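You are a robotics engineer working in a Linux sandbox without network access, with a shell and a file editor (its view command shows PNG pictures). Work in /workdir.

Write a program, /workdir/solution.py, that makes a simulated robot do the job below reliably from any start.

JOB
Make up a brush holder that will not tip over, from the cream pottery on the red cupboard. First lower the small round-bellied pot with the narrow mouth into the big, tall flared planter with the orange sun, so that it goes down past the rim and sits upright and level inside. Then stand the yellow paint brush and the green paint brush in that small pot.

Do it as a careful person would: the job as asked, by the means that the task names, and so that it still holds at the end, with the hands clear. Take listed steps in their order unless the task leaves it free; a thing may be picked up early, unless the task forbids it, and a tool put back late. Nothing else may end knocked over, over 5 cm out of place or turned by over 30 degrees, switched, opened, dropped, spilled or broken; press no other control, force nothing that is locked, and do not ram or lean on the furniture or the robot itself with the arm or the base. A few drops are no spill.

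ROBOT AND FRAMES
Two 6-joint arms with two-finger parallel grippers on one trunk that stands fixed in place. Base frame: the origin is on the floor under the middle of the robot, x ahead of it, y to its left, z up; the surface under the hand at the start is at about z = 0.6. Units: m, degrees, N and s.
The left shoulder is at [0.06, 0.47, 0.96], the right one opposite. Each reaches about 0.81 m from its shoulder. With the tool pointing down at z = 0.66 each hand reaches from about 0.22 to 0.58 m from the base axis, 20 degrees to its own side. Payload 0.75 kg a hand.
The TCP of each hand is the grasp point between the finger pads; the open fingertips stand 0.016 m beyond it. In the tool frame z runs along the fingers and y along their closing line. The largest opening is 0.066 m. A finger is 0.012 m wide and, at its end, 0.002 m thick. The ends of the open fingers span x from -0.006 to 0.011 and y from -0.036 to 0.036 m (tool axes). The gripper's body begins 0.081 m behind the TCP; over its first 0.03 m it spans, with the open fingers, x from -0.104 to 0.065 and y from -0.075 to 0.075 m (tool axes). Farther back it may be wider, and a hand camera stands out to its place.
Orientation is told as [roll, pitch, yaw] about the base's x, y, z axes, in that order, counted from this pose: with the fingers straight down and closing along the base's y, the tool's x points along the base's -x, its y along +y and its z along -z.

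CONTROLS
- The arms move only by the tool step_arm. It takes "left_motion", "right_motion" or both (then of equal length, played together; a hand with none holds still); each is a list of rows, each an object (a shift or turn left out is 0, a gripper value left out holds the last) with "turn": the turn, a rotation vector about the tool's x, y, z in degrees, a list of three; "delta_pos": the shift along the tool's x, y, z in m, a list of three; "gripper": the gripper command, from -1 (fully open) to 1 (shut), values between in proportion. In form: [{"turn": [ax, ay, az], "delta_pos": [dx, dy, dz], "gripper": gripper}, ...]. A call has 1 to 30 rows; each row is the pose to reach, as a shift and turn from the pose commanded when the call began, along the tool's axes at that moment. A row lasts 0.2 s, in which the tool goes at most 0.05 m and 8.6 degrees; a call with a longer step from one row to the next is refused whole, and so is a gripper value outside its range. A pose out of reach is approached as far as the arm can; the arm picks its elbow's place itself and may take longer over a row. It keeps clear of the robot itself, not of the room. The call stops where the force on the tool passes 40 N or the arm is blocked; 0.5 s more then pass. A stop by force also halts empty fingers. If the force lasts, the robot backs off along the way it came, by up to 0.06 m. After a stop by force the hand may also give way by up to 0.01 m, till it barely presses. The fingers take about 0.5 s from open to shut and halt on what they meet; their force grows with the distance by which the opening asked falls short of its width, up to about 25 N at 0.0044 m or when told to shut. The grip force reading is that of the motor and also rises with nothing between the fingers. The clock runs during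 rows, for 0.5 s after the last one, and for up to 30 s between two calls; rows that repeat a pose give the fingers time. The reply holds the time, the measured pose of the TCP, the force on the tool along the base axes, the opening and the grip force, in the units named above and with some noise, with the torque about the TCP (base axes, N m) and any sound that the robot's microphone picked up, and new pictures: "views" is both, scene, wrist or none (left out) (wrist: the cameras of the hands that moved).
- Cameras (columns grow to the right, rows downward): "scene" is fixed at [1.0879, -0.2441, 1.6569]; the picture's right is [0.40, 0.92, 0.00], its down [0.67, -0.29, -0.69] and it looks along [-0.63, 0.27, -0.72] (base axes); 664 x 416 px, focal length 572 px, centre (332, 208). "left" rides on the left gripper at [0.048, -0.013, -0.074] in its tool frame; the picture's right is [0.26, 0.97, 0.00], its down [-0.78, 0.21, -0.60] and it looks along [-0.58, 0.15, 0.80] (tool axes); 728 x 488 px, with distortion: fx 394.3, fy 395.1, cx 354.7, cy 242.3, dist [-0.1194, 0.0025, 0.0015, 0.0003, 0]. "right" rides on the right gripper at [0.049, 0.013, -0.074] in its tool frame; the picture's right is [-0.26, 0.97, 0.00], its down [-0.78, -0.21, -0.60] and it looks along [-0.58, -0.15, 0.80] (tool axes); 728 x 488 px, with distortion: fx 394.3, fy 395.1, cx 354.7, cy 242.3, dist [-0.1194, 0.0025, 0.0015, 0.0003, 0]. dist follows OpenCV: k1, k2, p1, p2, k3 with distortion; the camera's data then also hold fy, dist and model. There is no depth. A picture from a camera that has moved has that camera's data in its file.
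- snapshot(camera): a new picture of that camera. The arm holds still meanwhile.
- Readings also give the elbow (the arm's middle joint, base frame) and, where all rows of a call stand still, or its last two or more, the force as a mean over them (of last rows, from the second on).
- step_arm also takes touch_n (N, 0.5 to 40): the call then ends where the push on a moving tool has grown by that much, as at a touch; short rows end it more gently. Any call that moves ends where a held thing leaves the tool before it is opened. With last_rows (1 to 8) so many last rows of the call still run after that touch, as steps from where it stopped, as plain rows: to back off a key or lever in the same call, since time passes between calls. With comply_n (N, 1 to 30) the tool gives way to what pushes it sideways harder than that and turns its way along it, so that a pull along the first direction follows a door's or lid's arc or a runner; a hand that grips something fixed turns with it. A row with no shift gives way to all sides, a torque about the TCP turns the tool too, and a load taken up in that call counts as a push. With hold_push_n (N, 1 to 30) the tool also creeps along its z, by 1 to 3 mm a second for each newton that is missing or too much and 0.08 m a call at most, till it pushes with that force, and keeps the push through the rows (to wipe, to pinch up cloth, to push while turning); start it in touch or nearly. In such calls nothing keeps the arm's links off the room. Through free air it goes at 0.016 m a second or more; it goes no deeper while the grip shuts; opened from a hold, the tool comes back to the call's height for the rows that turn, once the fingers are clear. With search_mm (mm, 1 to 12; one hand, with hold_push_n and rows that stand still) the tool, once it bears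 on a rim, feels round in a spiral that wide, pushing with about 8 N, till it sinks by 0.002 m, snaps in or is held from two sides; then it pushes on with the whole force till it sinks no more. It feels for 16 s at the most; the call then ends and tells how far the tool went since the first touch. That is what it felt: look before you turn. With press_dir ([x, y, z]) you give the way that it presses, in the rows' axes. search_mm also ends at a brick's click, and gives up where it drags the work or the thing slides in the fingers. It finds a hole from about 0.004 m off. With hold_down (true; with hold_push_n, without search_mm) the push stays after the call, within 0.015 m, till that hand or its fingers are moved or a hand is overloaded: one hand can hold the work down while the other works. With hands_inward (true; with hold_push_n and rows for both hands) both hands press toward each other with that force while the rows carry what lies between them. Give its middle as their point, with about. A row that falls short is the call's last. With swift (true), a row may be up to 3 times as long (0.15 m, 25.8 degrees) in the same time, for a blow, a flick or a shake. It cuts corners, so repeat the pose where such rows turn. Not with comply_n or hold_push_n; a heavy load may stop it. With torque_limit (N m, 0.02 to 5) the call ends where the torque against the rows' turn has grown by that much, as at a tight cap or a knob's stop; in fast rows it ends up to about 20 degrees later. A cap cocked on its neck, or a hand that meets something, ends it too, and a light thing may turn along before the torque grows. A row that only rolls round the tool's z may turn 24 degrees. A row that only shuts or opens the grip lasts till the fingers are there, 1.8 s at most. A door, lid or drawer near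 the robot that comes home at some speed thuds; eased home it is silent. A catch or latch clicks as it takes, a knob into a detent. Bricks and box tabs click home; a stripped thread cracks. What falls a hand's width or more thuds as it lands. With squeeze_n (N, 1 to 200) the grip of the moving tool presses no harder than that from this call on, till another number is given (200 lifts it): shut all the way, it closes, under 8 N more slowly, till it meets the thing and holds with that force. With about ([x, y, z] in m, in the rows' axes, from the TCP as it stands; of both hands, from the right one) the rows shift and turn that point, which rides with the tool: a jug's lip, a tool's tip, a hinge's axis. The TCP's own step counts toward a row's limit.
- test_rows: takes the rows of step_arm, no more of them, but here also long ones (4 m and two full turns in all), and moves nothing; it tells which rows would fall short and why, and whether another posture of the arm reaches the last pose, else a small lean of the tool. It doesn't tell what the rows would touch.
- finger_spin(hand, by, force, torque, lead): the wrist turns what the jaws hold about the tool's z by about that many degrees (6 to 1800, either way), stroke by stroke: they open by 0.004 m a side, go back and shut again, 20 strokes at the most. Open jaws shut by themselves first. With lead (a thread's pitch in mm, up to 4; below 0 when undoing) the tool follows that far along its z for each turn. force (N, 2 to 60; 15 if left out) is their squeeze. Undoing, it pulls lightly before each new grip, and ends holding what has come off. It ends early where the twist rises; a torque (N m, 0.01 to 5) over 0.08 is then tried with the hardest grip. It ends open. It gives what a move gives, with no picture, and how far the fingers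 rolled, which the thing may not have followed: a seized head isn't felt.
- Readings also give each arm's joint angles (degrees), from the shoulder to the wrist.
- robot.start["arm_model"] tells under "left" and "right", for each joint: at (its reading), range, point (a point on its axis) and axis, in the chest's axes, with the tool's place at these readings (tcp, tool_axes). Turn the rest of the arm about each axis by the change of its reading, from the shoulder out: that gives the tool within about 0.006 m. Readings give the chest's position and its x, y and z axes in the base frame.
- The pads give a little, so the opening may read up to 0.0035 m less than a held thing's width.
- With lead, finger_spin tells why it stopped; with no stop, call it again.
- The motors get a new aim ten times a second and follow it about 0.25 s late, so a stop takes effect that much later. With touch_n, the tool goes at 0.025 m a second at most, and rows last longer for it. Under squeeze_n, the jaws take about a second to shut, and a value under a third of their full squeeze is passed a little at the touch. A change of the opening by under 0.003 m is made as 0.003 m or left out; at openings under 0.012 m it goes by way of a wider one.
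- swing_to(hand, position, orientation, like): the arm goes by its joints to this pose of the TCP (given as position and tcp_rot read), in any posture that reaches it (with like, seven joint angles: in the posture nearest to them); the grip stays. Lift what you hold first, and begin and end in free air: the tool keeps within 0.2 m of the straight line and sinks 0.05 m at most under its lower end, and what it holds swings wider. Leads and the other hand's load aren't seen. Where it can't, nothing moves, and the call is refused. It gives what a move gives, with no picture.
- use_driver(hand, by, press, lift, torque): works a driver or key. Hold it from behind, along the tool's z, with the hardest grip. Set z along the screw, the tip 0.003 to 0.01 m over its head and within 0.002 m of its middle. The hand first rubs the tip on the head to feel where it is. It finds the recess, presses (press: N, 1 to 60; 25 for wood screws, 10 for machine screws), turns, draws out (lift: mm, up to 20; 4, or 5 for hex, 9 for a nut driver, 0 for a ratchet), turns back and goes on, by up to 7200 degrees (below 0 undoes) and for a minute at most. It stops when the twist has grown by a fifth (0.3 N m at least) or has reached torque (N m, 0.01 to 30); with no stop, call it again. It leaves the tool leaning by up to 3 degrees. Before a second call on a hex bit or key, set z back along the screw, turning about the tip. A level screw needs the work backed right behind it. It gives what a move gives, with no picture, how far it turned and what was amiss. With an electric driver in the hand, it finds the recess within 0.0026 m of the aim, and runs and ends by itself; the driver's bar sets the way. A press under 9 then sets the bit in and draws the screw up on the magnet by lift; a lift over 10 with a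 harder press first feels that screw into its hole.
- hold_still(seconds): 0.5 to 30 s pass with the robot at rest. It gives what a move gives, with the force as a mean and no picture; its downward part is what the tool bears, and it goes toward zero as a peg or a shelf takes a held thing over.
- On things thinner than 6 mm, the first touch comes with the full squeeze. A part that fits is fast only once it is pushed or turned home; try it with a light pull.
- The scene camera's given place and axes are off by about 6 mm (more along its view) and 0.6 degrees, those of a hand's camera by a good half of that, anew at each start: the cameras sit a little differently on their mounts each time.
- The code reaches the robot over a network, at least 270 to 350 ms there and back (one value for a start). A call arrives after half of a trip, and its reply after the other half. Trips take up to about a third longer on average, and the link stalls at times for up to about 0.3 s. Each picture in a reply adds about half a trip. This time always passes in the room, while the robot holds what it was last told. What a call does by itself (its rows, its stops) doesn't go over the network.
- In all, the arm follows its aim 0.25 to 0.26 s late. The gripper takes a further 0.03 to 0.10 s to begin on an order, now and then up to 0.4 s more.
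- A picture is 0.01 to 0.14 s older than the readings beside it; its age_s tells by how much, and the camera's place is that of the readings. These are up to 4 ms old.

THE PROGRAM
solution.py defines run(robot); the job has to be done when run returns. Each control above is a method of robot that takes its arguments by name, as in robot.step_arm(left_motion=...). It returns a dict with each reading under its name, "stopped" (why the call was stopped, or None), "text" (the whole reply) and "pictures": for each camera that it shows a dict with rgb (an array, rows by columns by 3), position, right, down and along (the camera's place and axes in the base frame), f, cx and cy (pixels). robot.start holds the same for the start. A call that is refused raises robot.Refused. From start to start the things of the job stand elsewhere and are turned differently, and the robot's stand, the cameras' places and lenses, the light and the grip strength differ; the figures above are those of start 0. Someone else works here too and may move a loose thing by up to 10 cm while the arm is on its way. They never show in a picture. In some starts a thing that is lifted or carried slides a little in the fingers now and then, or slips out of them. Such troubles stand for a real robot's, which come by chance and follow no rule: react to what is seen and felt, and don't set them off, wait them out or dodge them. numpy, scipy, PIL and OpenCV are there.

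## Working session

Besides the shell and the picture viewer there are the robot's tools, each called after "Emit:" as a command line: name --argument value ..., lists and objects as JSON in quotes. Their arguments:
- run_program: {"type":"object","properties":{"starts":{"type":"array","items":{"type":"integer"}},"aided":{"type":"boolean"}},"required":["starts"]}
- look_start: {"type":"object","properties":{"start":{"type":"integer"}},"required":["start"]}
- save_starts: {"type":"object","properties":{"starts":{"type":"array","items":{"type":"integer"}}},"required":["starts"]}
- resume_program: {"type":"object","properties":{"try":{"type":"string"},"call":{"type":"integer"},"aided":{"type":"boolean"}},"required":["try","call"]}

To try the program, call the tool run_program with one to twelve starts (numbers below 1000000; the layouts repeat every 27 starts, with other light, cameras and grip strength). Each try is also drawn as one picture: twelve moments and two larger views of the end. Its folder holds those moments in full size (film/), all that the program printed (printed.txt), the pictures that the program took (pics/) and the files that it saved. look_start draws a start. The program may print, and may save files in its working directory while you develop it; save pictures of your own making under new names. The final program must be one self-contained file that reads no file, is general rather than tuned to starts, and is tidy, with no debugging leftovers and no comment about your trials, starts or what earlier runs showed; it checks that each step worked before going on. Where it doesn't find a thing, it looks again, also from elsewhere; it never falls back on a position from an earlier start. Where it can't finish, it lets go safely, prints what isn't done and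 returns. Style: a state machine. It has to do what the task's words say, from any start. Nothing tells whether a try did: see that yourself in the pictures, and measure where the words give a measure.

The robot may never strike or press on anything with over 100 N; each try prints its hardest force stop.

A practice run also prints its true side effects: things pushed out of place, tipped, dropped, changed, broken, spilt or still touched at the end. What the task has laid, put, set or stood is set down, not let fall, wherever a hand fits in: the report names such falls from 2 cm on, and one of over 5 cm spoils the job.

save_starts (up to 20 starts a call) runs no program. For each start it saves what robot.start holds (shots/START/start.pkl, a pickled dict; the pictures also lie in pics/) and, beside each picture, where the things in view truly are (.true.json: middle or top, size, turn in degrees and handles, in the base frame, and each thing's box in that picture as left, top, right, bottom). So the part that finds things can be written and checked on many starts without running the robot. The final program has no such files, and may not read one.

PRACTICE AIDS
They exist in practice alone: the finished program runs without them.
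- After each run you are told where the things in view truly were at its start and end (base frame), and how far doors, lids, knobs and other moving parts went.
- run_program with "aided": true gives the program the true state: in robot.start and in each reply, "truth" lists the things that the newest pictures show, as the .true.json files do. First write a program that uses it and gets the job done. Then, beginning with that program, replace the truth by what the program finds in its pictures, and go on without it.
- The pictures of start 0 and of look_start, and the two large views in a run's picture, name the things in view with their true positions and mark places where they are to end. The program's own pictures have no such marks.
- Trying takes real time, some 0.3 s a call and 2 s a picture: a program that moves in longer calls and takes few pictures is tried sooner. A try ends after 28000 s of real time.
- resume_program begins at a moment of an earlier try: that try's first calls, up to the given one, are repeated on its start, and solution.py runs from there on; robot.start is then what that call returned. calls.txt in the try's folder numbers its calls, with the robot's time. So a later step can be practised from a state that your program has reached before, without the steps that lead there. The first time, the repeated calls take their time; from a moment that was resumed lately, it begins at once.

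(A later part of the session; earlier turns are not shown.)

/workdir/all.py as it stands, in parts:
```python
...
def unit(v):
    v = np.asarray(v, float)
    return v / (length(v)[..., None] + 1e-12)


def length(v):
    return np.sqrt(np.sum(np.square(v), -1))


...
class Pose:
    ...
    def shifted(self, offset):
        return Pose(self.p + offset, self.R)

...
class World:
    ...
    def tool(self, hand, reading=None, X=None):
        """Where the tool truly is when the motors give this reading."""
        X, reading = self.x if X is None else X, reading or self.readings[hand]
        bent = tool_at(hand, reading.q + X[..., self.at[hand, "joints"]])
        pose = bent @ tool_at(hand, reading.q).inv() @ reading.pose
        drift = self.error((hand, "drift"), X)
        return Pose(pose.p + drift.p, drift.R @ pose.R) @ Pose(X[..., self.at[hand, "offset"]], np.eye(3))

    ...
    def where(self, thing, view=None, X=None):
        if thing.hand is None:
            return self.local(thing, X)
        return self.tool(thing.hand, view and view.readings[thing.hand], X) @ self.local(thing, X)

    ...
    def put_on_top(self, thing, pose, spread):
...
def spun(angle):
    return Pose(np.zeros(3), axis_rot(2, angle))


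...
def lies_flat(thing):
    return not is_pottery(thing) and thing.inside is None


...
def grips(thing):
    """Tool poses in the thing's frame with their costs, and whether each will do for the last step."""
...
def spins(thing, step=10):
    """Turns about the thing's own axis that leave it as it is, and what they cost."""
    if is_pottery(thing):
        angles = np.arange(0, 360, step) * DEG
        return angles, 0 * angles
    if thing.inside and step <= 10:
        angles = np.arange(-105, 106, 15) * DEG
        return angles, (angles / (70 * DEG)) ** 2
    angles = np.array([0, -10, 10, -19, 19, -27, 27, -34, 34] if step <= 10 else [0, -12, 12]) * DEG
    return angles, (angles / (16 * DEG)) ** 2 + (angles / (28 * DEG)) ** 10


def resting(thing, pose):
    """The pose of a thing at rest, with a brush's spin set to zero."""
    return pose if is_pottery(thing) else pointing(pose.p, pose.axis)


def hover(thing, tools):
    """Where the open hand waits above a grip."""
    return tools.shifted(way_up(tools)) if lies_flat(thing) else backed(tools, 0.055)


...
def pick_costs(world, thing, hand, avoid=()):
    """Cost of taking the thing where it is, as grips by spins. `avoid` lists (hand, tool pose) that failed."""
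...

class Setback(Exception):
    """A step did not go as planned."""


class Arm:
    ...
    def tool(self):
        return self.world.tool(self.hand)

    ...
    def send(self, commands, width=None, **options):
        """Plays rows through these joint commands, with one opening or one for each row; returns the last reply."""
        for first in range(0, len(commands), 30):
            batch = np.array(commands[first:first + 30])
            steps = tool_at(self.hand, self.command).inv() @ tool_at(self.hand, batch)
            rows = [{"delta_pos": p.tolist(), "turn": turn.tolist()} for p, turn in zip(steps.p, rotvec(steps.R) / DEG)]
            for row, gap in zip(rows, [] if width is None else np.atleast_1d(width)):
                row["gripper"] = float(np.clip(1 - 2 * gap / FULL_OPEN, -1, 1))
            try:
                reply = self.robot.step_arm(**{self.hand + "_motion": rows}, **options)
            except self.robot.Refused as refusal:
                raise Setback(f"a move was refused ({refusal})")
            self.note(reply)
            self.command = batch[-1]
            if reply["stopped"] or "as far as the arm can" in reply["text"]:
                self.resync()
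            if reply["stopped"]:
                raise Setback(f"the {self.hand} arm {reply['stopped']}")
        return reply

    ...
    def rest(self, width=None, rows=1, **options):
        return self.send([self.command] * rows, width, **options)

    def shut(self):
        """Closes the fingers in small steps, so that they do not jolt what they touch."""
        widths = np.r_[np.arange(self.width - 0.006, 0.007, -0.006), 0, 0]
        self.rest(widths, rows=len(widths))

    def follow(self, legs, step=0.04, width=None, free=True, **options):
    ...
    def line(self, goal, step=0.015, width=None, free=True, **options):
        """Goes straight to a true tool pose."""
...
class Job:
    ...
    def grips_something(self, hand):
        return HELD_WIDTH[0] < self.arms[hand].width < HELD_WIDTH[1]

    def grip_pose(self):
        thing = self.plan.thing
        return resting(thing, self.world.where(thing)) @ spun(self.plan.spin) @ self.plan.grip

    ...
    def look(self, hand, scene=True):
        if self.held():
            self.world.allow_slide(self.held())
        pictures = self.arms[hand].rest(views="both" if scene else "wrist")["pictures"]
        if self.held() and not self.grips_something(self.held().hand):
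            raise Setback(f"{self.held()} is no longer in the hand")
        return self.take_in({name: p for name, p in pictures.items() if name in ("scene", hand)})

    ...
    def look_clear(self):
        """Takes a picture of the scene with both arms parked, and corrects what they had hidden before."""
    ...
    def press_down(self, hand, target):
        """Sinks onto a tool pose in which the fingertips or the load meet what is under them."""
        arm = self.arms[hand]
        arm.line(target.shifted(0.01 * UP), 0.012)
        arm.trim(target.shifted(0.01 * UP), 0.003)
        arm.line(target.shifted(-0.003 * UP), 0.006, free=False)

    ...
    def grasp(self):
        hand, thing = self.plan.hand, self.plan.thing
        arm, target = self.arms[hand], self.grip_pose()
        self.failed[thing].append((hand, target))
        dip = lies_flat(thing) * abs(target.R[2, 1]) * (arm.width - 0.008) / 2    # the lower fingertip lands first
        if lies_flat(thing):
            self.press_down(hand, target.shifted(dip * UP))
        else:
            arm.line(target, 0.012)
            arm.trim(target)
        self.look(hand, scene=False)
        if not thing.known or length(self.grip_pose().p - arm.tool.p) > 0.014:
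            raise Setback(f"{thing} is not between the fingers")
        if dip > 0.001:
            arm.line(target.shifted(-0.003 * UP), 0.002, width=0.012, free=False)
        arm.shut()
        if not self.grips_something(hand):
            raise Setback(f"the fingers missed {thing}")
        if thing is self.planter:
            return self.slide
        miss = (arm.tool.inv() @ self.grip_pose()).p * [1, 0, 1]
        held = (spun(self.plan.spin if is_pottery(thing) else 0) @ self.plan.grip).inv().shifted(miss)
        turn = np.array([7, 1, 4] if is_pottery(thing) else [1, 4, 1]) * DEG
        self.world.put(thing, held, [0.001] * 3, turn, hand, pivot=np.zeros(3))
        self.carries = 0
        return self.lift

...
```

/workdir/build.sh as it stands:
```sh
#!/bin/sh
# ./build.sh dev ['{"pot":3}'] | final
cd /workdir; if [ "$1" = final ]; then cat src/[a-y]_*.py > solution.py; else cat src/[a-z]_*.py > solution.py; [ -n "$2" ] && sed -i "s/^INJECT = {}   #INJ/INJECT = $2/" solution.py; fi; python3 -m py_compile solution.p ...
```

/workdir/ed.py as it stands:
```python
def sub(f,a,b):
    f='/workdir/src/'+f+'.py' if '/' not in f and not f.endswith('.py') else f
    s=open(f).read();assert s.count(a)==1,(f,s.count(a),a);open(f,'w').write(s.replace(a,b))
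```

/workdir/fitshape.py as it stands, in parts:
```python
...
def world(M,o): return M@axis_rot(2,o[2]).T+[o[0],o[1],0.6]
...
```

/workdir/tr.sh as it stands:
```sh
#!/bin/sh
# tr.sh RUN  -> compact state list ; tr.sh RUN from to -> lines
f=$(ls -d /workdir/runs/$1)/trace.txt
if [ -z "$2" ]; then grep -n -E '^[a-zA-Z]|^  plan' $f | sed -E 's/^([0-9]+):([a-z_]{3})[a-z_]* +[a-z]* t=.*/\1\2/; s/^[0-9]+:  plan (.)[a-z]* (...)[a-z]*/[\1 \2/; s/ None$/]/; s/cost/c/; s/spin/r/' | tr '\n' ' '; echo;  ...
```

Emit:
resume_program --try "033_start440" --call 83

```text
start 440: the program ran to its end; ended at 218 s after 4 calls; force stops 0; side effects: class brush is still touched; picture: runs/036_start440/film.png
truly, at the start (base frame, m): sun pinch pot middle [0.473, -0.11, 0.641], turned -175.0 degrees; sun planter top [0.556, 0.073, 0.607], turned 175.0 degrees; paint brush middle [0.259, -0.198, 0.604], turned 93.0 degrees; sun cup top [0.473, -0.11, 0.607], turned -175.0 degrees; paint brush middle [0.59, -0.205, 0.604], turned -60.0 degrees; envelope pack middle [0.678, 0.072, 1.024], turned -90.0 degrees; candle holder middle [0.715, -0.225, 1.039], turned -90.0 degrees; card pack middle [0.712, -0.344, 1.059], turned -90.0 degrees; sun bowl middle [0.429, -0.256, 0.636], turned -110.0 degrees; card holder middle [0.711, -0.344, 1.072], turned -90.0 degrees; terracotta cup middle [0.675, -0.458, 1.054], turned -98.0 degrees; candle middle [0.715, -0.225, 1.135], turned -90.0 degrees; saucer middle [0.715, -0.11, 1.03], turned -98.0 degrees; doodled cup middle [0.37, -0.41, 0.635], turned -98.0 degrees; cream bud vase middle [0.715, -0.11, 1.078], turned -98.0 degrees; voucher stand middle [0.761, 0.077, 1.105], turned -90.0 degrees
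truly, at the end (base frame, m): sun pinch pot middle [0.558, 0.073, 0.648], turned -55.0 degrees; sun planter top [0.556, 0.073, 0.607], turned 176.0 degrees; paint brush middle [0.558, 0.044, 0.69], turned -83.0 degrees; sun cup top [0.558, 0.073, 0.614], turned -55.0 degrees; paint brush middle [0.586, -0.205, 0.635], turned -60.0 degrees; sun bowl middle [0.429, -0.256, 0.636], turned -110.0 degrees; doodled cup middle [0.37, -0.41, 0.635], turned -98.0 degrees; sun planter middle [0.556, 0.073, 0.656], turned 176.0 degrees; candle holder middle [0.715, -0.225, 1.039], turned -90.0 degrees; saucer middle [0.715, -0.11, 1.03], turned -98.0 degrees; card holder middle [0.711, -0.344, 1.072], turned -90.0 degrees; card pack middle [0.712, -0.344, 1.059], turned -90.0 degrees
[ 613.6 -251.4  620.2] w 0.0124 gf 0.3 F [-13.8, -6.6, 16.7] q 68.1 None
[ 615.  -250.3  620.4] w 0.009 gf 10.7 F [-10.4, -3.6, 12.5] q 68.3 None
[ 615.3 -250.3  620.5] w 0.0084 gf 21.9 F [-6.2, -2.8, 11.1] q 68.3 None
[ 606.7 -253.2  651.2] w 0.0071 gf 19.7 F [12.4, 3.4, -15.4] q 62.4 None
```

```bash
cd /workdir
cat > x_stress.py <<'EOF'


SPIN, TRIALS = 34, 24
_RES = []
def _decide(s):
    if len(_RES) >= TRIALS or s.setbacks > 60: 
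        for v in sorted({r[0] for r in _RES}): print(v, " ".join("%s%.1f" % ("+" if r[1] else "FAIL", 1e3 * r[2]) for r in _RES if r[0] == v))
        return None
    s.calls = getattr(s, "calls", 0) + 1
    if s.calls > 3 * TRIALS: s.setbacks = 99; return s.decide
    best = None
    for b in s.brushes:
        if not b.known or b.inside: continue
        G, angles = grips(b)[0], spins(b)[0]
        for hand in HANDS:
            c = pick_costs(s.world, b, hand, s.failed[b][-2:]) + np.where(np.abs(np.abs(angles) - SPIN * DEG) < .01, 0, np.inf) + .5 * (hand != s.moving)
            g, k = np.unravel_index(c.argmin(), c.shape)
            if np.isfinite(c[g, k]) and (best is None or c[g, k] < best.cost): best = Plan(hand, b, G[g], angles[k], resting(b, s.world.where(b)), c[g, k])
    if best is None:
        s.look_clear(); return s.decide
    s.plan, s.wanted = best, best.thing
    if s.looks[best.hand] < 2: return s.look_again
    return s.approach
def _grasp(s):
    hand, thing = s.plan.hand, s.plan.thing
    arm, target = s.arms[hand], s.grip_pose()
    v = len(_RES) % 3
    dip = abs(target.R[2, 1]) * (arm.width - 0.008) / 2
    s.press_down(hand, target.shifted(dip * UP))
    s.look(hand, scene=False)
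    if not thing.known or length(s.grip_pose().p - arm.tool.p) > 0.014: raise Setback("not between")
    if v < 2: arm.line(target.shifted(-0.003 * UP), 0.002, width=0.012, free=False)
    else: arm.line(target.shifted(-0.003 * UP), 0.0015, width=np.linspace(arm.width, 0.012, 6)[1:], free=False)
    n = s.grip_pose().R[:, 1] * np.sign(s.grip_pose().R[2, 1]); e = 1e3 * (arm.tool.p - s.grip_pose().p); w12 = arm.width
    if v == 0: arm.shut()
    else:
        arm.rest(0, rows=6, squeeze_n=7); arm.rest(0, rows=3, squeeze_n=200)
    w, low = arm.width, arm.tool
    try:
        arm.line(arm.tool.shifted(0.025 * UP), 0.012); ok = s.grips_something(hand)
    except Setback: ok = False
    _RES.append((v, ok, w)); _t("RESULT", v, ok, hand, thing.name, "w %.1f %.1f %.1f" % (1e3 * w12, 1e3 * w, 1e3 * arm.width), "e_out %.1f e_z %.1f" % (e @ unit(n * [1, 1, 0]), e[2]))
    if ok:
        s.press_down(hand, low.shifted(0.002 * UP))
    arm.rest(POT_LOOSE, rows=2)
    s.world.put_on_top(thing, s.world.where(thing), 0.005)
    arm.line(hover(thing, arm.tool)); s.look(hand, scene=not ok)
    return s.decide
Job.decide, Job.grasp = _decide, _grasp
MAX_SETBACKS = 100
EOF
./build.sh dev; cat x_stress.py >> solution.py
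```

```text
2530 solution.py
```

Emit:
run_program --starts '[0,3,5,13]'

```text
start 0: the program ran to its end; ended at 315 s after 132 calls; force stops 0; side effects: none; picture: runs/037_start0/film.png
truly, at the start (base frame, m): sun pinch pot middle [0.449, 0.085, 0.641], turned -53.0 degrees; sun planter top [0.351, 0.182, 0.607], turned -136.0 degrees; paint brush middle [0.277, -0.013, 0.604], turned -36.0 degrees; paint brush middle [0.54, 0.215, 0.604], turned -57.0 degrees; envelope pack middle [0.499, 0.389, 1.024], turned -45.0 degrees; striped mug middle [0.403, 0.53, 1.051], turned -45.0 degrees; voucher stand middle [0.554, 0.451, 1.105], turned -45.0 degrees; saucer middle [0.654, 0.287, 1.03], turned -53.0 degrees; cream bud vase middle [0.654, 0.287, 1.078], turned -53.0 degrees; glazed vase middle [0.29, 0.643, 1.086], turned 88.0 degrees; sun planter middle [0.351, 0.182, 0.657], turned -136.0 degrees; candle holder middle [0.736, 0.205, 1.039], turned -45.0 degrees; candle middle [0.736, 0.205, 1.135], turned -45.0 degrees; key bunch middle [0.183, 0.234, 0.61], turned -25.0 degrees; sun bowl middle [0.555, -0.019, 0.636], turned -65.0 degrees; rota sheet middle [0.174, 0.227, 0.601], its own corners [[0.06, 0.292, 0.601], [0.08, 0.134, 0.6], [0.289, 0.161, 0.605], [0.267, 0.32, 0.6]], 100% lying open
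truly, at the end (base frame, m): sun pinch pot middle [0.449, 0.085, 0.641], turned -53.0 degrees; sun planter top [0.351, 0.182, 0.607], turned -136.0 degrees; paint brush middle [0.352, 0.003, 0.604], turned -35.0 degrees; paint brush middle [0.54, 0.215, 0.604], turned -57.0 degrees; striped mug middle [0.403, 0.53, 1.051], turned -45.0 degrees; envelope pack middle [0.499, 0.389, 1.024], turned -45.0 degrees; glazed vase middle [0.29, 0.643, 1.086], turned 88.0 degrees; voucher stand middle [0.554, 0.451, 1.105], turned -45.0 degrees; glazed pinch pot middle [0.205, 0.728, 1.051], turned -126.0 degrees; cream bud vase middle [0.654, 0.287, 1.078], turned -53.0 degrees; saucer middle [0.654, 0.287, 1.03], turned -53.0 degrees
truly, parts that move: red cupboard right door turns from 0 (shut) to 110 (open) degrees: 0 at the start, 0 to 0 on the way, 0 at the end
0 +8.3
1 +8.6
2 +9.0

start 3: the program ran to its end; ended at 593 s after 302 calls; force stops 0; side effects: class brush on the floor; class brush was dropped, not set down; picture: runs/037_start3/film.png
truly, at the start (base frame, m): sun pinch pot middle [0.409, -0.231, 0.641], turned -104.0 degrees; sun planter top [0.464, -0.052, 0.607], turned -67.0 degrees; paint brush middle [0.237, -0.264, 0.604], turned -96.0 degrees; paint brush middle [0.518, -0.356, 0.604], turned 90.0 degrees; sun bowl middle [0.379, -0.406, 0.636], turned -110.0 degrees; key bunch middle [0.295, 0.036, 0.61], turned -70.0 degrees; sun planter middle [0.464, -0.052, 0.657], turned -67.0 degrees; envelope pack middle [0.628, -0.078, 1.024], turned -90.0 degrees; rota sheet middle [0.283, 0.037, 0.601], its own corners [[0.249, 0.165, 0.601], [0.152, 0.038, 0.6], [0.318, -0.09, 0.605], [0.415, 0.037, 0.6]], 100%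 lying open; doodled cup middle [0.32, -0.56, 0.635], turned -98.0 degrees; saucer middle [0.665, -0.259, 1.03], turned -98.0 degrees; cream bud vase middle [0.665, -0.259, 1.078], turned -98.0 degrees; striped mug middle [0.66, 0.09, 1.051], turned -90.0 degrees; voucher stand middle [0.711, -0.073, 1.105], turned -90.0 degrees
truly, at the end (base frame, m): sun pinch pot middle [0.409, -0.231, 0.641], turned -104.0 degrees; sun planter top [0.464, -0.052, 0.607], turned -67.0 degrees; paint brush middle [0.133, -0.224, 0.041], turned -75.0 degrees; paint brush middle [0.518, -0.356, 0.604], turned 90.0 degrees; glazed pinch pot middle [0.66, 0.37, 1.051], turned -171.0 degrees; glazed beaker middle [0.66, 0.48, 1.066], turned -143.0 degrees; sun bowl middle [0.379, -0.406, 0.636], turned -110.0 degrees; saucer middle [0.665, -0.259, 1.03], turned -98.0 degrees; cream bud vase middle [0.665, -0.259, 1.078], turned -98.0 degrees; doodled cup middle [0.32, -0.56, 0.635], turned -98.0 degrees; terracotta cup middle [0.625, -0.608, 1.054], turned -98.0 degrees
0 FAIL0.0 FAIL3.2 +8.8 +8.8 +8.6 +8.8
1 +8.8 +8.8 +8.8 FAIL7.7 FAIL8.3 FAIL6.7
2 +7.4 +8.8 +8.8 +8.8 +8.8 FAIL0.0

start 5: the program ran to its end; ended at 204 s after 77 calls; force stops 0; side effects: none; picture: runs/037_start5/film.png
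truly, at the start (base frame, m): sun pinch pot middle [0.351, -0.194, 0.641], turned -168.0 degrees; sun planter top [0.465, 0.008, 0.607], turned -169.0 degrees; paint brush middle [0.265, -0.209, 0.604], turned -98.0 degrees; sun cup top [0.351, -0.194, 0.607], turned -168.0 degrees; paint brush middle [0.503, -0.306, 0.604], turned 99.0 degrees; key bunch middle [0.295, 0.086, 0.61], turned -70.0 degrees; sun planter middle [0.465, 0.008, 0.657], turned -169.0 degrees; sun bowl middle [0.379, -0.356, 0.636], turned -110.0 degrees; rota sheet middle [0.283, 0.087, 0.601], its own corners [[0.249, 0.215, 0.601], [0.152, 0.088, 0.6], [0.318, -0.04, 0.605], [0.415, 0.087, 0.6]], 100% lying open; doodled cup middle [0.32, -0.51, 0.635], turned -98.0 degrees; candle holder middle [0.665, -0.325, 1.039], turned -90.0 degrees; envelope pack middle [0.628, -0.028, 1.024], turned -90.0 degrees; saucer middle [0.665, -0.209, 1.03], turned -98.0 degrees; cream bud vase middle [0.665, -0.209, 1.078], turned -98.0 degrees
truly, at the end (base frame, m): sun pinch pot middle [0.351, -0.194, 0.641], turned -168.0 degrees; sun planter top [0.465, 0.008, 0.607], turned -169.0 degrees; paint brush middle [0.265, -0.209, 0.604], turned -98.0 degrees; paint brush middle [0.503, -0.306, 0.604], turned 99.0 degrees; sun bowl middle [0.379, -0.356, 0.636], turned -110.0 degrees; doodled cup middle [0.32, -0.51, 0.635], turned -98.0 degrees; candle holder middle [0.665, -0.325, 1.039], turned -90.0 degrees; card pack middle [0.662, -0.443, 1.059], turned -90.0 degrees; card holder middle [0.661, -0.443, 1.072], turned -90.0 degrees; candle middle [0.665, -0.325, 1.135], turned -90.0 degrees; saucer middle [0.665, -0.209, 1.03], turned -98.0 degrees; cream bud vase middle [0.665, -0.209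, 1.078], turned -98.0 degrees

start 13: the program ran to its end; ended at 337 s after 158 calls; force stops 0; side effects: class brush on the floor; class brush was dropped, not set down; picture: runs/037_start13/film.png
truly, at the start (base frame, m): sun pinch pot middle [0.413, 0.121, 0.641], turned -53.0 degrees; sun planter top [0.309, 0.332, 0.607], turned -132.0 degrees; paint brush middle [0.278, -0.012, 0.604], turned -40.0 degrees; sun cup top [0.413, 0.121, 0.607], turned -53.0 degrees; paint brush middle [0.515, 0.227, 0.604], turned 150.0 degrees; envelope pack middle [0.464, 0.424, 1.024], turned -45.0 degrees; striped mug middle [0.368, 0.565, 1.051], turned -45.0 degrees; voucher stand middle [0.519, 0.487, 1.105], turned -45.0 degrees; sun planter middle [0.309, 0.332, 0.657], turned -132.0 degrees; saucer middle [0.618, 0.322, 1.03], turned -53.0 degrees; cream bud vase middle [0.618, 0.322, 1.078], turned -53.0 degrees; glazed vase middle [0.255, 0.679, 1.086], turned 88.0 degrees; sun bowl middle [0.52, 0.017, 0.636], turned -65.0 degrees; key bunch middle [0.148, 0.269, 0.61], turned -25.0 degrees; rota sheet middle [0.139, 0.262, 0.601], its own corners [[0.024, 0.328, 0.601], [0.045, 0.169, 0.6], [0.253, 0.197, 0.605], [0.232, 0.355, 0.6]], 100% lying open; doodled cup middle [0.587, -0.134, 0.635], turned -53.0 degrees
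truly, at the end (base frame, m): sun pinch pot middle [0.413, 0.121, 0.641], turned -53.0 degrees; sun planter top [0.309, 0.332, 0.607], turned -132.0 degrees; paint brush middle [0.268, -0.043, 0.004], turned -91.0 degrees; paint brush middle [0.515, 0.227, 0.604], turned 150.0 degrees; envelope pack middle [0.464, 0.424, 1.024], turned -45.0 degrees; striped mug middle [0.368, 0.565, 1.051], turned -45.0 degrees; voucher stand middle [0.519, 0.487, 1.105], turned -45.0 degrees; glazed vase middle [0.255, 0.679, 1.086], turned 88.0 degrees; cream bud vase middle [0.618, 0.322, 1.078], turned -53.0 degrees; saucer middle [0.618, 0.322, 1.03], turned -53.0 degrees; glazed pinch pot middle [0.17, 0.764, 1.051], turned -126.0 degrees; sun planter middle [0.309, 0.332, 0.657], turned -132.0 degrees
truly, parts that move: red cupboard right door turns from 0 (shut) to 110 (open) degrees: 0 at the start, 0 to 0 on the way, 0 at the end
0 +7.8 +6.7
1 +8.1 +7.0
2 +7.3 +8.4
```

```bash
cd /workdir; for s in 0 3 13; do echo == $s; grep -E "RESULT|SETBACK" runs/037_start$s/trace.txt | cut -c1-120; done; grep -E "^  v.*(yel|gre)" runs/037_start13/trace.txt | grep " r \| l " | sed -E 's/.*(yel[^ ]*) (gre[^ ]*).*/\1/' | grep "\[" | tr '\n' ' '
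```

```text
== 0
RESULT 0 True right yellow w 11.9 8.3 6.8 e_out 2.3 e_z 0.4
RESULT 1 True right yellow w 11.9 8.6 6.8 e_out 2.6 e_z 1.0
RESULT 2 True right yellow w 12.6 9.0 7.6 e_out 3.0 e_z 1.8
== 3
RESULT 0 False right yellow w 11.9 0.0 0.0 e_out -1.8 e_z 1.3
RESULT 1 True right yellow w 10.4 8.8 6.8 e_out 0.9 e_z 0.6
RESULT 2 True right yellow w 10.6 7.4 7.6 e_out -1.0 e_z 1.1
RESULT 0 False right yellow w 11.2 3.2 0.0 e_out -1.7 e_z 1.3
RESULT 1 True right yellow w 11.0 8.8 6.8 e_out -2.0 e_z 1.2
RESULT 2 True right yellow w 11.2 8.8 6.8 e_out -1.7 e_z 1.1
RESULT 0 True right yellow w 10.4 8.8 6.8 e_out -0.7 e_z 0.5
RESULT 1 True right yellow w 10.6 8.8 6.8 e_out 2.2 e_z 0.9
RESULT 2 True right yellow w 11.5 8.8 6.8 e_out -1.7 e_z 1.0
RESULT 0 True right yellow w 10.4 8.8 6.8 e_out -1.2 e_z 0.9
RESULT 1 False right yellow w 11.5 7.7 0.0 e_out -2.9 e_z 1.4
RESULT 2 True right yellow w 10.6 8.8 6.8 e_out -0.3 e_z 0.8
RESULT 0 True right yellow w 10.8 8.6 6.8 e_out 1.0 e_z 0.9
RESULT 1 False right yellow w 11.7 8.3 0.0 e_out -2.2 e_z 1.3
RESULT 2 True right yellow w 10.4 8.8 6.8 e_out -0.2 e_z 1.1
RESULT 0 True right yellow w 10.4 8.8 6.8 e_out -1.2 e_z 1.0
RESULT 1 False right yellow w 11.3 6.7 0.0 e_out -0.8 e_z 1.4
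RESULT 2 False right yellow w 10.8 0.0 0.0 e_out -1.6 e_z 0.8
== 13
RESULT 0 True left yellow w 11.5 7.8 6.7 e_out 0.3 e_z 0.4
RESULT 1 True left yellow w 12.0 8.1 6.7 e_out -1.1 e_z 1.0
RESULT 2 True left yellow w 12.0 7.3 7.3 e_out -0.0 e_z 0.7
RESULT 0 True left yellow w 11.5 6.7 6.7 e_out -0.1 e_z 1.0
RESULT 1 True left yellow w 12.0 7.0 7.0 e_out -0.1 e_z 1.0
RESULT 2 True left yellow w 11.2 8.4 6.7 e_out 1.0 e_z 1.1
yel[289,-15,604]t90y-40 yel[289,-14,604]t90y-40 yel[284,-12,604]t90y-40 yel[283,-11,604]t90y-40 yel[283,-12,604]t90y-40 yel[284,-12,604]t90y-40 yel[283,-18,604]t90y-42 yel[283,-19,604]t90y-42 yel[283,-18,604]t90y-42 yel[285,-22,604]t90y-43 yel[285,-22,604]t90y-43 yel[285,-23,604]t90y-43 yel[284,-24,604]t90y-44 yel[286,-25,604]t90y-44 yel[287,-25,604]t90y-44 yel[285,-26,604]t90y-45 yel[287,-27,604]t90y-45 yel[287,-27,604]t90y-45 yel[287,-27,604]t90y-44 yel[289,-29,604]t90y-45 yel[289,-29,604]t90y-45 
```

```bash
cd /workdir; n=$(grep -n RESULT runs/037_start13/trace.txt | tail -1 | cut -d: -f1); ./tr.sh 037_start13 $((n-10)) $((n+16)) 190; n=$(grep -n RESULT runs/037_start3/trace.txt | tail -1 | cut -d: -f1); ./tr.sh 037_start3 $((n-10)) $((n+6)) 190
```

```text
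 v27 l pot[415,123,600] pla[312,332,600] yel[287,-27,604]t90y-44 gre[516,228,604]t90y150 yel11/12
approach yellow t=151 w 17.9 66.1
 c80 l err [1.2 0. 0.6] 0.2deg q [-55 56 -2 -70 32 47] F [8.7 -11.4 -13. ] w31.9 
 v28 s pot[415,123,600] pla[312,332,600] yel[289,-29,604]t90y-45 gre[516,228,604]t90y150 pot71/72 pla35/41 yel18/18 gre18/18
 v29 l pot[415,123,600] pla[312,332,600] yel[289,-29,604]t90y-45 gre[516,228,604]t90y150 yel13/13
 c82 l err [0.7 0.6 -0. ] 0.8deg q [-55 62 -6 -73 31 50] F [-6.4 10.7 12. ] w31.9 
 c83 l err [0.7 -1.2 2.7] 0.2deg q [-55 64 -8 -73 32 51] F [-8.8 15. 16.5] w31.6 
 v30 l pot[415,123,600] pla[312,332,600] yel[289,-29,604]t90y-45 gre[516,228,604]t90y150 yel13/13
 c85 l err [1.6 -3. 4.1] 0.5deg q [-55 66 -9 -74 32 52] F [-7.6 13.7 17.9] w11.2 
 c88 l err [-0.9 0.7 -1.7] 0.3deg q [-55 62 -6 -73 32 50] F [8.1 -11.4 -14.3] w6.7 
RESULT 2 True left yellow w 11.2 8.4 6.7 e_out 1.0 e_z 1.1
 c89 l err [-1.5 0.1 -0.9] 0.2deg q [-55 64 -7 -75 32 52] F [-7.1 11.5 11.2] w6.7 
 c90 l err [0.3 -2.7 3.6] 0.5deg q [-55 66 -9 -76 32 54] F [-8.4 13.2 15.5] w6.7 
 c92 l err [0.5 0.3 0.1] 0.4deg q [-55 57 -3 -72 32 48] F [7.1 -11.6 -13.5] w17.9 
 v31 l pot[415,123,600] pla[312,332,600] yel? gre[516,228,604]t90y150
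 c94 l err [-3.1 1.7 2.9] 0.5deg q [-30 -31 25 0 86 1] F [9.6 -4.5 6.1] w17.9 
 v32 s pot[415,123,600] pla[312,332,600] yel? gre[516,228,604]t90y150 pot71/72 pla37/41 gre18/18
 v33 s pot[415,123,600] pla[312,332,600] yel? gre[516,228,604]t90y150 pot71/73 pla37/41 gre18/18
 v34 s pot[415,123,600] pla[312,332,600] yel? gre[516,228,604]t90y150 pot71/73 pla37/41 gre18/18
 v35 s pot[415,123,600] pla[312,332,600] yel? gre[516,228,604]t90y150 pot71/73 pla37/41 gre18/18
 v36 s pot[415,123,600] pla[312,332,600] yel? gre[516,228,604]t90y150 pot71/73 pla37/41 gre18/18
 v37 s pot[415,123,600] pla[312,332,600] yel? gre[516,228,604]t90y150 pot71/73 pla37/41 gre18/18
 v38 s pot[415,123,600] pla[312,332,600] yel? gre[516,228,604]t90y150 pot71/73 pla37/41 gre18/18
 v39 s pot[415,123,600] pla[312,332,600] yel? gre[516,228,604]t90y150 pot71/73 pla37/41 gre18/18
 v40 s pot[415,123,600] pla[312,332,600] yel? gre[516,228,604]t90y150 pot71/73 pla37/41 gre18/18
 v41 s pot[415,123,600] pla[312,332,600] yel? gre[516,228,604]t90y150 pot71/73 pla36/41 gre18/18
 v42 s pot[415,123,600] pla[312,332,600] yel? gre[516,228,604]t90y150 pot71/73 pla36/41 gre18/18
 v78 r pot[410,-241,600] pla[466,-63,600] yel[180,-240,604]t90y-104 gre[518,-365,604]t90y90 pot0/5 yel8/18
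approach yellow t=423 w 66.1 18.0
 c236 r err [-0.7 -0.4 0.8] 0.3deg q [32 50 33 46 39 -84] F [5.7 1.3 3.2] w32.0 
 v79 s pot[410,-241,600] pla[466,-63,600] yel[180,-240,604]t90y-104 gre[518,-365,604]t90y90 pot77/84 pla59/63 yel18/18 gre18/18
 v80 r pot[410,-241,600] pla[466,-63,600] yel[179,-240,604]t90y-104 gre[518,-365,604]t90y90 yel18/18
 c238 r err [-0.2 1.1 -0.4] 0.1deg q [36 52 38 58 34 -92] F [5.4 2.5 2.4] w32.0 
 c239 r err [1.1 2. 2.7] 0.3deg q [36 54 36 60 34 -94] F [-5.4 -4.2 22.8] w30.6 
 v81 r pot[410,-241,600] pla[466,-63,600] yel[179,-240,604]t90y-104 gre[518,-365,604]t90y90 yel18/18
 c241 r err [1.8 1.2 3.8] 0.3deg q [36 55 36 60 34 -95] F [-1.2 -7.3 25.9] w10.8 
 c244 r err [-0.3 0.1 -0.8] 0.2deg q [36 51 38 58 34 -92] F [3.2 3.7 -15.3] w0.0 
RESULT 2 False right yellow w 10.8 0.0 0.0 e_out -1.6 e_z 0.8
 c247 r err [-39.3 0.5 -28.3] 0.4deg q [36 51 38 58 34 -92] F [2.8 2. 1.9] w18.0 
 v82 s pot[410,-241,600] pla[466,-63,600] yel? gre[518,-365,604]t90y90 pot78/84 pla58/63 gre18/18
 v83 r pot[410,-241,600] pla[466,-63,600] yel? gre[518,-365,604]t90y90
 c249 r legs2 err [-0. -11. 13.2] 3.5deg q [31 -32 38 -2 72 7] F [9.4 5.3 2.7] w18.0 
 v84 s pot[410,-241,600] pla[466,-63,600] yel? gre[518,-365,604]t90y90 pot77/84 pla59/63 gre18/18
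 v85 s pot[410,-241,600] pla[466,-63,600] yel? gre[518,-365,604]t90y90 pot77/84 pla60/63 gre18/18
```

```bash
cd /workdir; python3 - <<'EOF'
s=open('x_stress.py').read()
s=s.replace("v = len(_RES) % 3","v = len(_RES) % 4\n    home = _HOME.setdefault(thing, resting(thing, s.world.where(thing)).shifted(0.01 * s.world.back[0]))\n    out = unit(target.axis * [1, 1, 0] - (target.axis @ s.world.where(thing).axis) * s.world.where(thing).axis)\n    target = target.shifted([0, .0015, .003, .0015][v] * out)")
s=s.replace("_RES = []","_RES, _HOME = [], {}")
s=s.replace("if v < 2: arm.line","if v < 3: arm.line")
s=s.replace("""        s.press_down(hand, low.shifted(0.002 * UP))
    arm.rest(POT_LOOSE, rows=2)
    s.world.put_on_top(thing, s.world.where(thing), 0.005)""","""        s.press_down(hand, (home @ spun(s.plan.spin) @ s.plan.grip).shifted(0.001 * UP))
    arm.rest(POT_LOOSE, rows=2)
    s.world.put_on_top(thing, home if ok else s.world.where(thing), 0.005)""")
s=s.replace("SPIN, TRIALS = 34, 24","SPIN, TRIALS = 34, 28")
open('x_stress.py','w').write(s)
EOF
./build.sh dev; cat x_stress.py >> solution.py
```

```text
2530 solution.py
```

Emit:
run_program --starts '[3,13,30,40]'

```text
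start 3: the program ran to its end; ended at 797 s after 418 calls; force stops 0; side effects: none; picture: runs/038_start3/film.png
truly, at the start (base frame, m): sun pinch pot middle [0.409, -0.231, 0.641], turned -104.0 degrees; sun planter top [0.464, -0.052, 0.607], turned -67.0 degrees; paint brush middle [0.237, -0.264, 0.604], turned -96.0 degrees; paint brush middle [0.518, -0.356, 0.604], turned 90.0 degrees; sun bowl middle [0.379, -0.406, 0.636], turned -110.0 degrees; key bunch middle [0.295, 0.036, 0.61], turned -70.0 degrees; sun planter middle [0.464, -0.052, 0.657], turned -67.0 degrees; envelope pack middle [0.628, -0.078, 1.024], turned -90.0 degrees; rota sheet middle [0.283, 0.037, 0.601], its own corners [[0.249, 0.165, 0.601], [0.152, 0.038, 0.6], [0.318, -0.09, 0.605], [0.415, 0.037, 0.6]], 100% lying open; doodled cup middle [0.32, -0.56, 0.635], turned -98.0 degrees; saucer middle [0.665, -0.259, 1.03], turned -98.0 degrees; cream bud vase middle [0.665, -0.259, 1.078], turned -98.0 degrees; striped mug middle [0.66, 0.09, 1.051], turned -90.0 degrees; voucher stand middle [0.711, -0.073, 1.105], turned -90.0 degrees
truly, at the end (base frame, m): sun pinch pot middle [0.409, -0.231, 0.641], turned -104.0 degrees; sun planter top [0.464, -0.052, 0.607], turned -67.0 degrees; paint brush middle [0.338, -0.291, 0.604], turned -96.0 degrees; paint brush middle [0.534, -0.359, 0.604], turned 90.0 degrees; sun bowl middle [0.389, -0.413, 0.636], turned -111.0 degrees; sun planter middle [0.464, -0.052, 0.657], turned -67.0 degrees; doodled cup middle [0.32, -0.56, 0.635], turned -98.0 degrees; saucer middle [0.665, -0.259, 1.03], turned -98.0 degrees; cream bud vase middle [0.665, -0.259, 1.078], turned -98.0 degrees; envelope pack middle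 [0.628, -0.078, 1.024], turned -90.0 degrees
0 +6.8 +8.1 +8.5 +8.5 +8.8 +7.7 +7.7
1 +6.8 +7.0 +6.8 +7.0 +8.6 +8.5 +8.3
2 +6.8 +6.8 +6.8 FAIL2.9 +7.6 +8.3 +8.3
3 +8.6 +6.8 +8.8 +8.6 +8.6 +7.9 +8.8

start 13: the program ran to its end; ended at 732 s after 405 calls; force stops 0; side effects: none; picture: runs/038_start13/film.png
truly, at the start (base frame, m): sun pinch pot middle [0.413, 0.121, 0.641], turned -53.0 degrees; sun planter top [0.309, 0.332, 0.607], turned -132.0 degrees; paint brush middle [0.278, -0.012, 0.604], turned -40.0 degrees; sun cup top [0.413, 0.121, 0.607], turned -53.0 degrees; paint brush middle [0.515, 0.227, 0.604], turned 150.0 degrees; envelope pack middle [0.464, 0.424, 1.024], turned -45.0 degrees; striped mug middle [0.368, 0.565, 1.051], turned -45.0 degrees; voucher stand middle [0.519, 0.487, 1.105], turned -45.0 degrees; sun planter middle [0.309, 0.332, 0.657], turned -132.0 degrees; saucer middle [0.618, 0.322, 1.03], turned -53.0 degrees; cream bud vase middle [0.618, 0.322, 1.078], turned -53.0 degrees; glazed vase middle [0.255, 0.679, 1.086], turned 88.0 degrees; sun bowl middle [0.52, 0.017, 0.636], turned -65.0 degrees; key bunch middle [0.148, 0.269, 0.61], turned -25.0 degrees; rota sheet middle [0.139, 0.262, 0.601], its own corners [[0.024, 0.328, 0.601], [0.045, 0.169, 0.6], [0.253, 0.197, 0.605], [0.232, 0.355, 0.6]], 100% lying open; doodled cup middle [0.587, -0.134, 0.635], turned -53.0 degrees
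truly, at the end (base frame, m): sun pinch pot middle [0.413, 0.121, 0.641], turned -53.0 degrees; sun planter top [0.309, 0.332, 0.607], turned -132.0 degrees; paint brush middle [0.276, -0.014, 0.604], turned -40.0 degrees; paint brush middle [0.515, 0.227, 0.604], turned 150.0 degrees; sun bowl middle [0.52, 0.017, 0.636], turned -65.0 degrees; doodled cup middle [0.587, -0.134, 0.635], turned -53.0 degrees; key bunch middle [0.148, 0.269, 0.61], turned -25.0 degrees; rota sheet middle [0.139, 0.262, 0.601], its own corners [[0.024, 0.328, 0.601], [0.045, 0.169, 0.6], [0.253, 0.197, 0.605], [0.232, 0.355, 0.6]], 100% lying open; red cupboard right door middle [0.347, -0.09, 0.342], turned to 0.0 degrees (shut 0.0, open 110.0); sun planter middle [0.309, 0.332, 0.657], turned -132.0 degrees
truly, parts that move: red cupboard right door turns from 0 (shut) to 110 (open) degrees: 0 at the start, 0 to 0 on the way, 0 at the end
0 +6.7 +7.6 +6.7 +6.7 +8.1 +7.8 +7.8
1 +7.0 +7.6 +7.0 +7.0 +8.1 +7.0 +7.0
2 FAIL0.0 +8.1 +7.0 +8.1 +7.0 +7.6 +7.0
3 +7.0 +7.8 +7.0 +7.0 +7.0 +7.8 +8.1

start 30: the program ran to its end; ended at 241 s after 92 calls; force stops 0; side effects: none; picture: runs/038_start30/film.png
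truly, at the start (base frame, m): sun pinch pot middle [0.409, -0.231, 0.641], turned -104.0 degrees; sun planter top [0.464, -0.052, 0.607], turned -67.0 degrees; paint brush middle [0.237, -0.264, 0.604], turned -96.0 degrees; paint brush middle [0.518, -0.356, 0.604], turned 90.0 degrees; terracotta cup middle [0.625, -0.608, 1.054], turned -98.0 degrees; card pack middle [0.662, -0.493, 1.059], turned -90.0 degrees; card holder middle [0.661, -0.493, 1.072], turned -90.0 degrees; candle holder middle [0.665, -0.375, 1.039], turned -90.0 degrees; key bunch middle [0.295, 0.036, 0.61], turned -70.0 degrees; sun planter middle [0.464, -0.052, 0.657], turned -67.0 degrees; rota sheet middle [0.283, 0.037, 0.601], its own corners [[0.249, 0.165, 0.601], [0.152, 0.038, 0.6], [0.318, -0.09, 0.605], [0.415, 0.037, 0.6]], 100% lying open; envelope pack middle [0.628, -0.078, 1.024], turned -90.0 degrees; saucer middle [0.665, -0.259, 1.03], turned -98.0 degrees; cream bud vase middle [0.665, -0.259, 1.078], turned -98.0 degrees; sun bowl middle [0.379, -0.406, 0.636], turned -110.0 degrees; doodled cup middle [0.32, -0.56, 0.635], turned -98.0 degrees
truly, at the end (base frame, m): sun pinch pot middle [0.409, -0.231, 0.641], turned -104.0 degrees; sun planter top [0.464, -0.052, 0.607], turned -67.0 degrees; paint brush middle [0.292, -0.203, 0.604], turned -96.0 degrees; paint brush middle [0.518, -0.356, 0.604], turned 90.0 degrees; sun bowl middle [0.379, -0.406, 0.636], turned -110.0 degrees; candle holder middle [0.665, -0.375, 1.039], turned -90.0 degrees; saucer middle [0.665, -0.259, 1.03], turned -98.0 degrees; cream bud vase middle [0.665, -0.259, 1.078], turned -98.0 degrees; doodled cup middle [0.32, -0.56, 0.635], turned -98.0 degrees; terracotta cup middle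 [0.625, -0.608, 1.054], turned -98.0 degrees

start 40: the program ran to its end; ended at 813 s after 415 calls; force stops 0; side effects: none; picture: runs/038_start40/film.png
truly, at the start (base frame, m): sun pinch pot middle [0.413, 0.121, 0.641], turned -53.0 degrees; sun planter top [0.309, 0.332, 0.607], turned -132.0 degrees; paint brush middle [0.278, -0.012, 0.604], turned -40.0 degrees; sun cup top [0.413, 0.121, 0.607], turned -53.0 degrees; paint brush middle [0.515, 0.227, 0.604], turned 150.0 degrees; envelope pack middle [0.464, 0.424, 1.024], turned -45.0 degrees; striped mug middle [0.368, 0.565, 1.051], turned -45.0 degrees; voucher stand middle [0.519, 0.487, 1.105], turned -45.0 degrees; saucer middle [0.618, 0.322, 1.03], turned -53.0 degrees; cream bud vase middle [0.618, 0.322, 1.078], turned -53.0 degrees; sun planter middle [0.309, 0.332, 0.657], turned -132.0 degrees; candle holder middle [0.7, 0.24, 1.039], turned -45.0 degrees; sun bowl middle [0.52, 0.017, 0.636], turned -65.0 degrees; key bunch middle [0.148, 0.269, 0.61], turned -25.0 degrees; rota sheet middle [0.139, 0.262, 0.601], its own corners [[0.024, 0.328, 0.601], [0.045, 0.169, 0.6], [0.253, 0.197, 0.605], [0.232, 0.355, 0.6]], 100% lying open
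truly, at the end (base frame, m): sun pinch pot middle [0.413, 0.121, 0.641], turned -53.0 degrees; sun planter top [0.309, 0.332, 0.607], turned -132.0 degrees; paint brush middle [0.097, -0.141, 0.05], turned 34.0 degrees; sun cup top [0.413, 0.121, 0.607], turned -53.0 degrees; paint brush middle [0.515, 0.227, 0.604], turned 150.0 degrees; envelope pack middle [0.464, 0.424, 1.024], turned -45.0 degrees; striped mug middle [0.368, 0.565, 1.051], turned -45.0 degrees; voucher stand middle [0.519, 0.487, 1.105], turned -45.0 degrees; cream bud vase middle [0.618, 0.322, 1.078], turned -53.0 degrees; saucer middle [0.618, 0.322, 1.03], turned -53.0 degrees; sun planter middle [0.309, 0.332, 0.657], turned -132.0 degrees
truly, parts that move: red cupboard right door turns from 0 (shut) to 110 (open) degrees: 0 at the start, 0 to 0 on the way, 0 at the end
0 +7.0 +7.8 +7.7 +7.0 +7.0 +7.3 FAIL7.8
1 +8.0 +7.5 +8.3 +8.2 +7.0 +8.2
2 +8.2 +7.0 +9.0 +7.7 +7.0 +7.0
3 +7.3 +7.8 +8.8 +7.0 +8.2 +8.2
```

```bash
cd /workdir; for s in 3 13 40; do grep -E "RESULT" runs/038_start$s/trace.txt; done | awk '{v=$2; e[v]=e[v] " " $11 ($3=="True"?"":"F"); z[v]+=$13; n[v]++; w[v]+=$9} END {for (v in e) print v, e[v], "| mean z", z[v]/n[v], "w", w[v]/n[v]}'; grep -h -E "RESULT . False|SETBACK" runs/038_start*/trace.txt
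```

```text
0  -0.1 1.3 0.6 -0.0 -1.3 0.5 0.7 0.3 0.3 0.4 0.2 0.1 0.4 0.9 0.3 1.5 0.5 0.6 -0.2 0.2 -0.3F | mean z 0.442857 w 6.44286
1  1.1 1.7 2.0 2.9 3.0 3.2 3.3 1.7 1.5 2.7 2.2 3.3 3.0 2.3 2.1 2.6 2.0 2.4 2.1 2.0 | mean z 0.41 w 6.865
2  3.6 4.3 4.1 3.5F 2.5 4.3 4.7 4.0F 3.8 4.0 4.1 4.2 4.4 4.8 3.9 3.7 3.5 4.2 3.3 3.9 | mean z 0.305 w 6.335
3  -0.2 1.9 1.6 1.8 0.1 2.2 2.1 3.0 2.5 1.5 1.5 2.5 1.9 3.4 2.9 1.0 1.8 1.9 2.9 2.0 | mean z 0.405 w 6.9
RESULT 2 False left yellow w 12.0 0.0 0.0 e_out 4.0 e_z 0.7
RESULT 2 False right yellow w 12.1 2.9 0.0 e_out 3.5 e_z -0.2
RESULT 0 False left yellow w 11.2 7.8 0.0 e_out -0.3 e_z -0.7
```

```bash
cd /workdir; cat ed.py; python3 - <<'EOF'
from ed import sub
sub('h_arm','''        """Plays rows through these joint commands, with one opening or one for each row; returns the last reply."""
        for first in range(0, len(commands), 30):
''','''        """Plays rows through these joint commands, with one opening or a run of them; returns the last reply."""
        gaps = [] if width is None else np.atleast_1d(width)
        commands = commands + commands[-1:] * (len(gaps) - len(commands))
        for first in range(0, len(commands), 30):
''')
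sub('h_arm','for row, gap in zip(rows, [] if width is None else np.atleast_1d(width)):','for row, gap in zip(rows, gaps[first:]):')
sub('h_arm','''        widths = np.r_[np.arange(self.width - 0.006, 0.007, -0.006), 0, 0]
        self.rest(widths, rows=len(widths))
''','''        self.rest(np.r_[np.arange(self.width - 0.006, 0.007, -0.006), 0, 0], squeeze_n=FULL_SQUEEZE)

    def scoop(self, goal):
        """Shuts slanted fingers on the top: the hand sinks so that the lower tip stays down, and they touch lightly."""
        self.line(goal, 0.0015, np.linspace(self.width, 0.012, 6)[1:], free=False)
        self.rest(0, rows=6, squeeze_n=LIGHT_SQUEEZE)
        self.rest(0, rows=3, squeeze_n=FULL_SQUEEZE)
''')
sub('h_arm','''class Setback(Exception):''','''LIGHT_SQUEEZE, FULL_SQUEEZE = 7, 200


class Setback(Exception):''')
sub('i_job','''        if lies_flat(thing):
            self.press_down(hand, target.shifted(dip * UP))
''','''        if lies_flat(thing):
            target = target.shifted(0.003 * target.R[2, 1] * target.R[:, 1] * [1, 1, 0])    # and is to touch it first
            self.press_down(hand, target.shifted(dip * UP))
''')
sub('i_job','''            arm.line(target.shifted(-0.003 * UP), 0.002, width=0.012, free=False)
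        arm.shut()
''','''            arm.scoop(target.shifted(-0.003 * UP))
        else:
            arm.shut()
''')
sub('g_plan','np.array([0, -10, 10, -19, 19, -27, 27, -34, 34] if step','np.array([0, -10, 10, -19, 19, -27, 27, -30, 30, -34, 34] if step')
s=open('x_stress.py').read()
s=s.replace("target.shifted([0, .0015, .003, .0015][v] * out)","target.shifted([-.0015, 0, .003, .0045][v] * out)")
a=s.index("    if v < 3: arm.line");b=s.index("    w, low = arm.width")
s=s[:a]+'''    arm.scoop(target.shifted(-0.003 * UP))
    n = s.grip_pose().R[:, 1] * np.sign(s.grip_pose().R[2, 1]); e = 1e3 * (arm.tool.p - s.grip_pose().p); w12 = arm.width
'''+s[b:]
s=s.replace("shifted(0.01 * s.world.back[0])","shifted(0.02 * s.world.back[0])")
open('x_stress.py','w').write(s)
EOF
./build.sh dev; cat x_stress.py >> solution.py
```

```text
def sub(f,a,b):
    f='/workdir/src/'+f+'.py' if '/' not in f and not f.endswith('.py') else f
    s=open(f).read();assert s.count(a)==1,(f,s.count(a),a);open(f,'w').write(s.replace(a,b))
2542 solution.py
```

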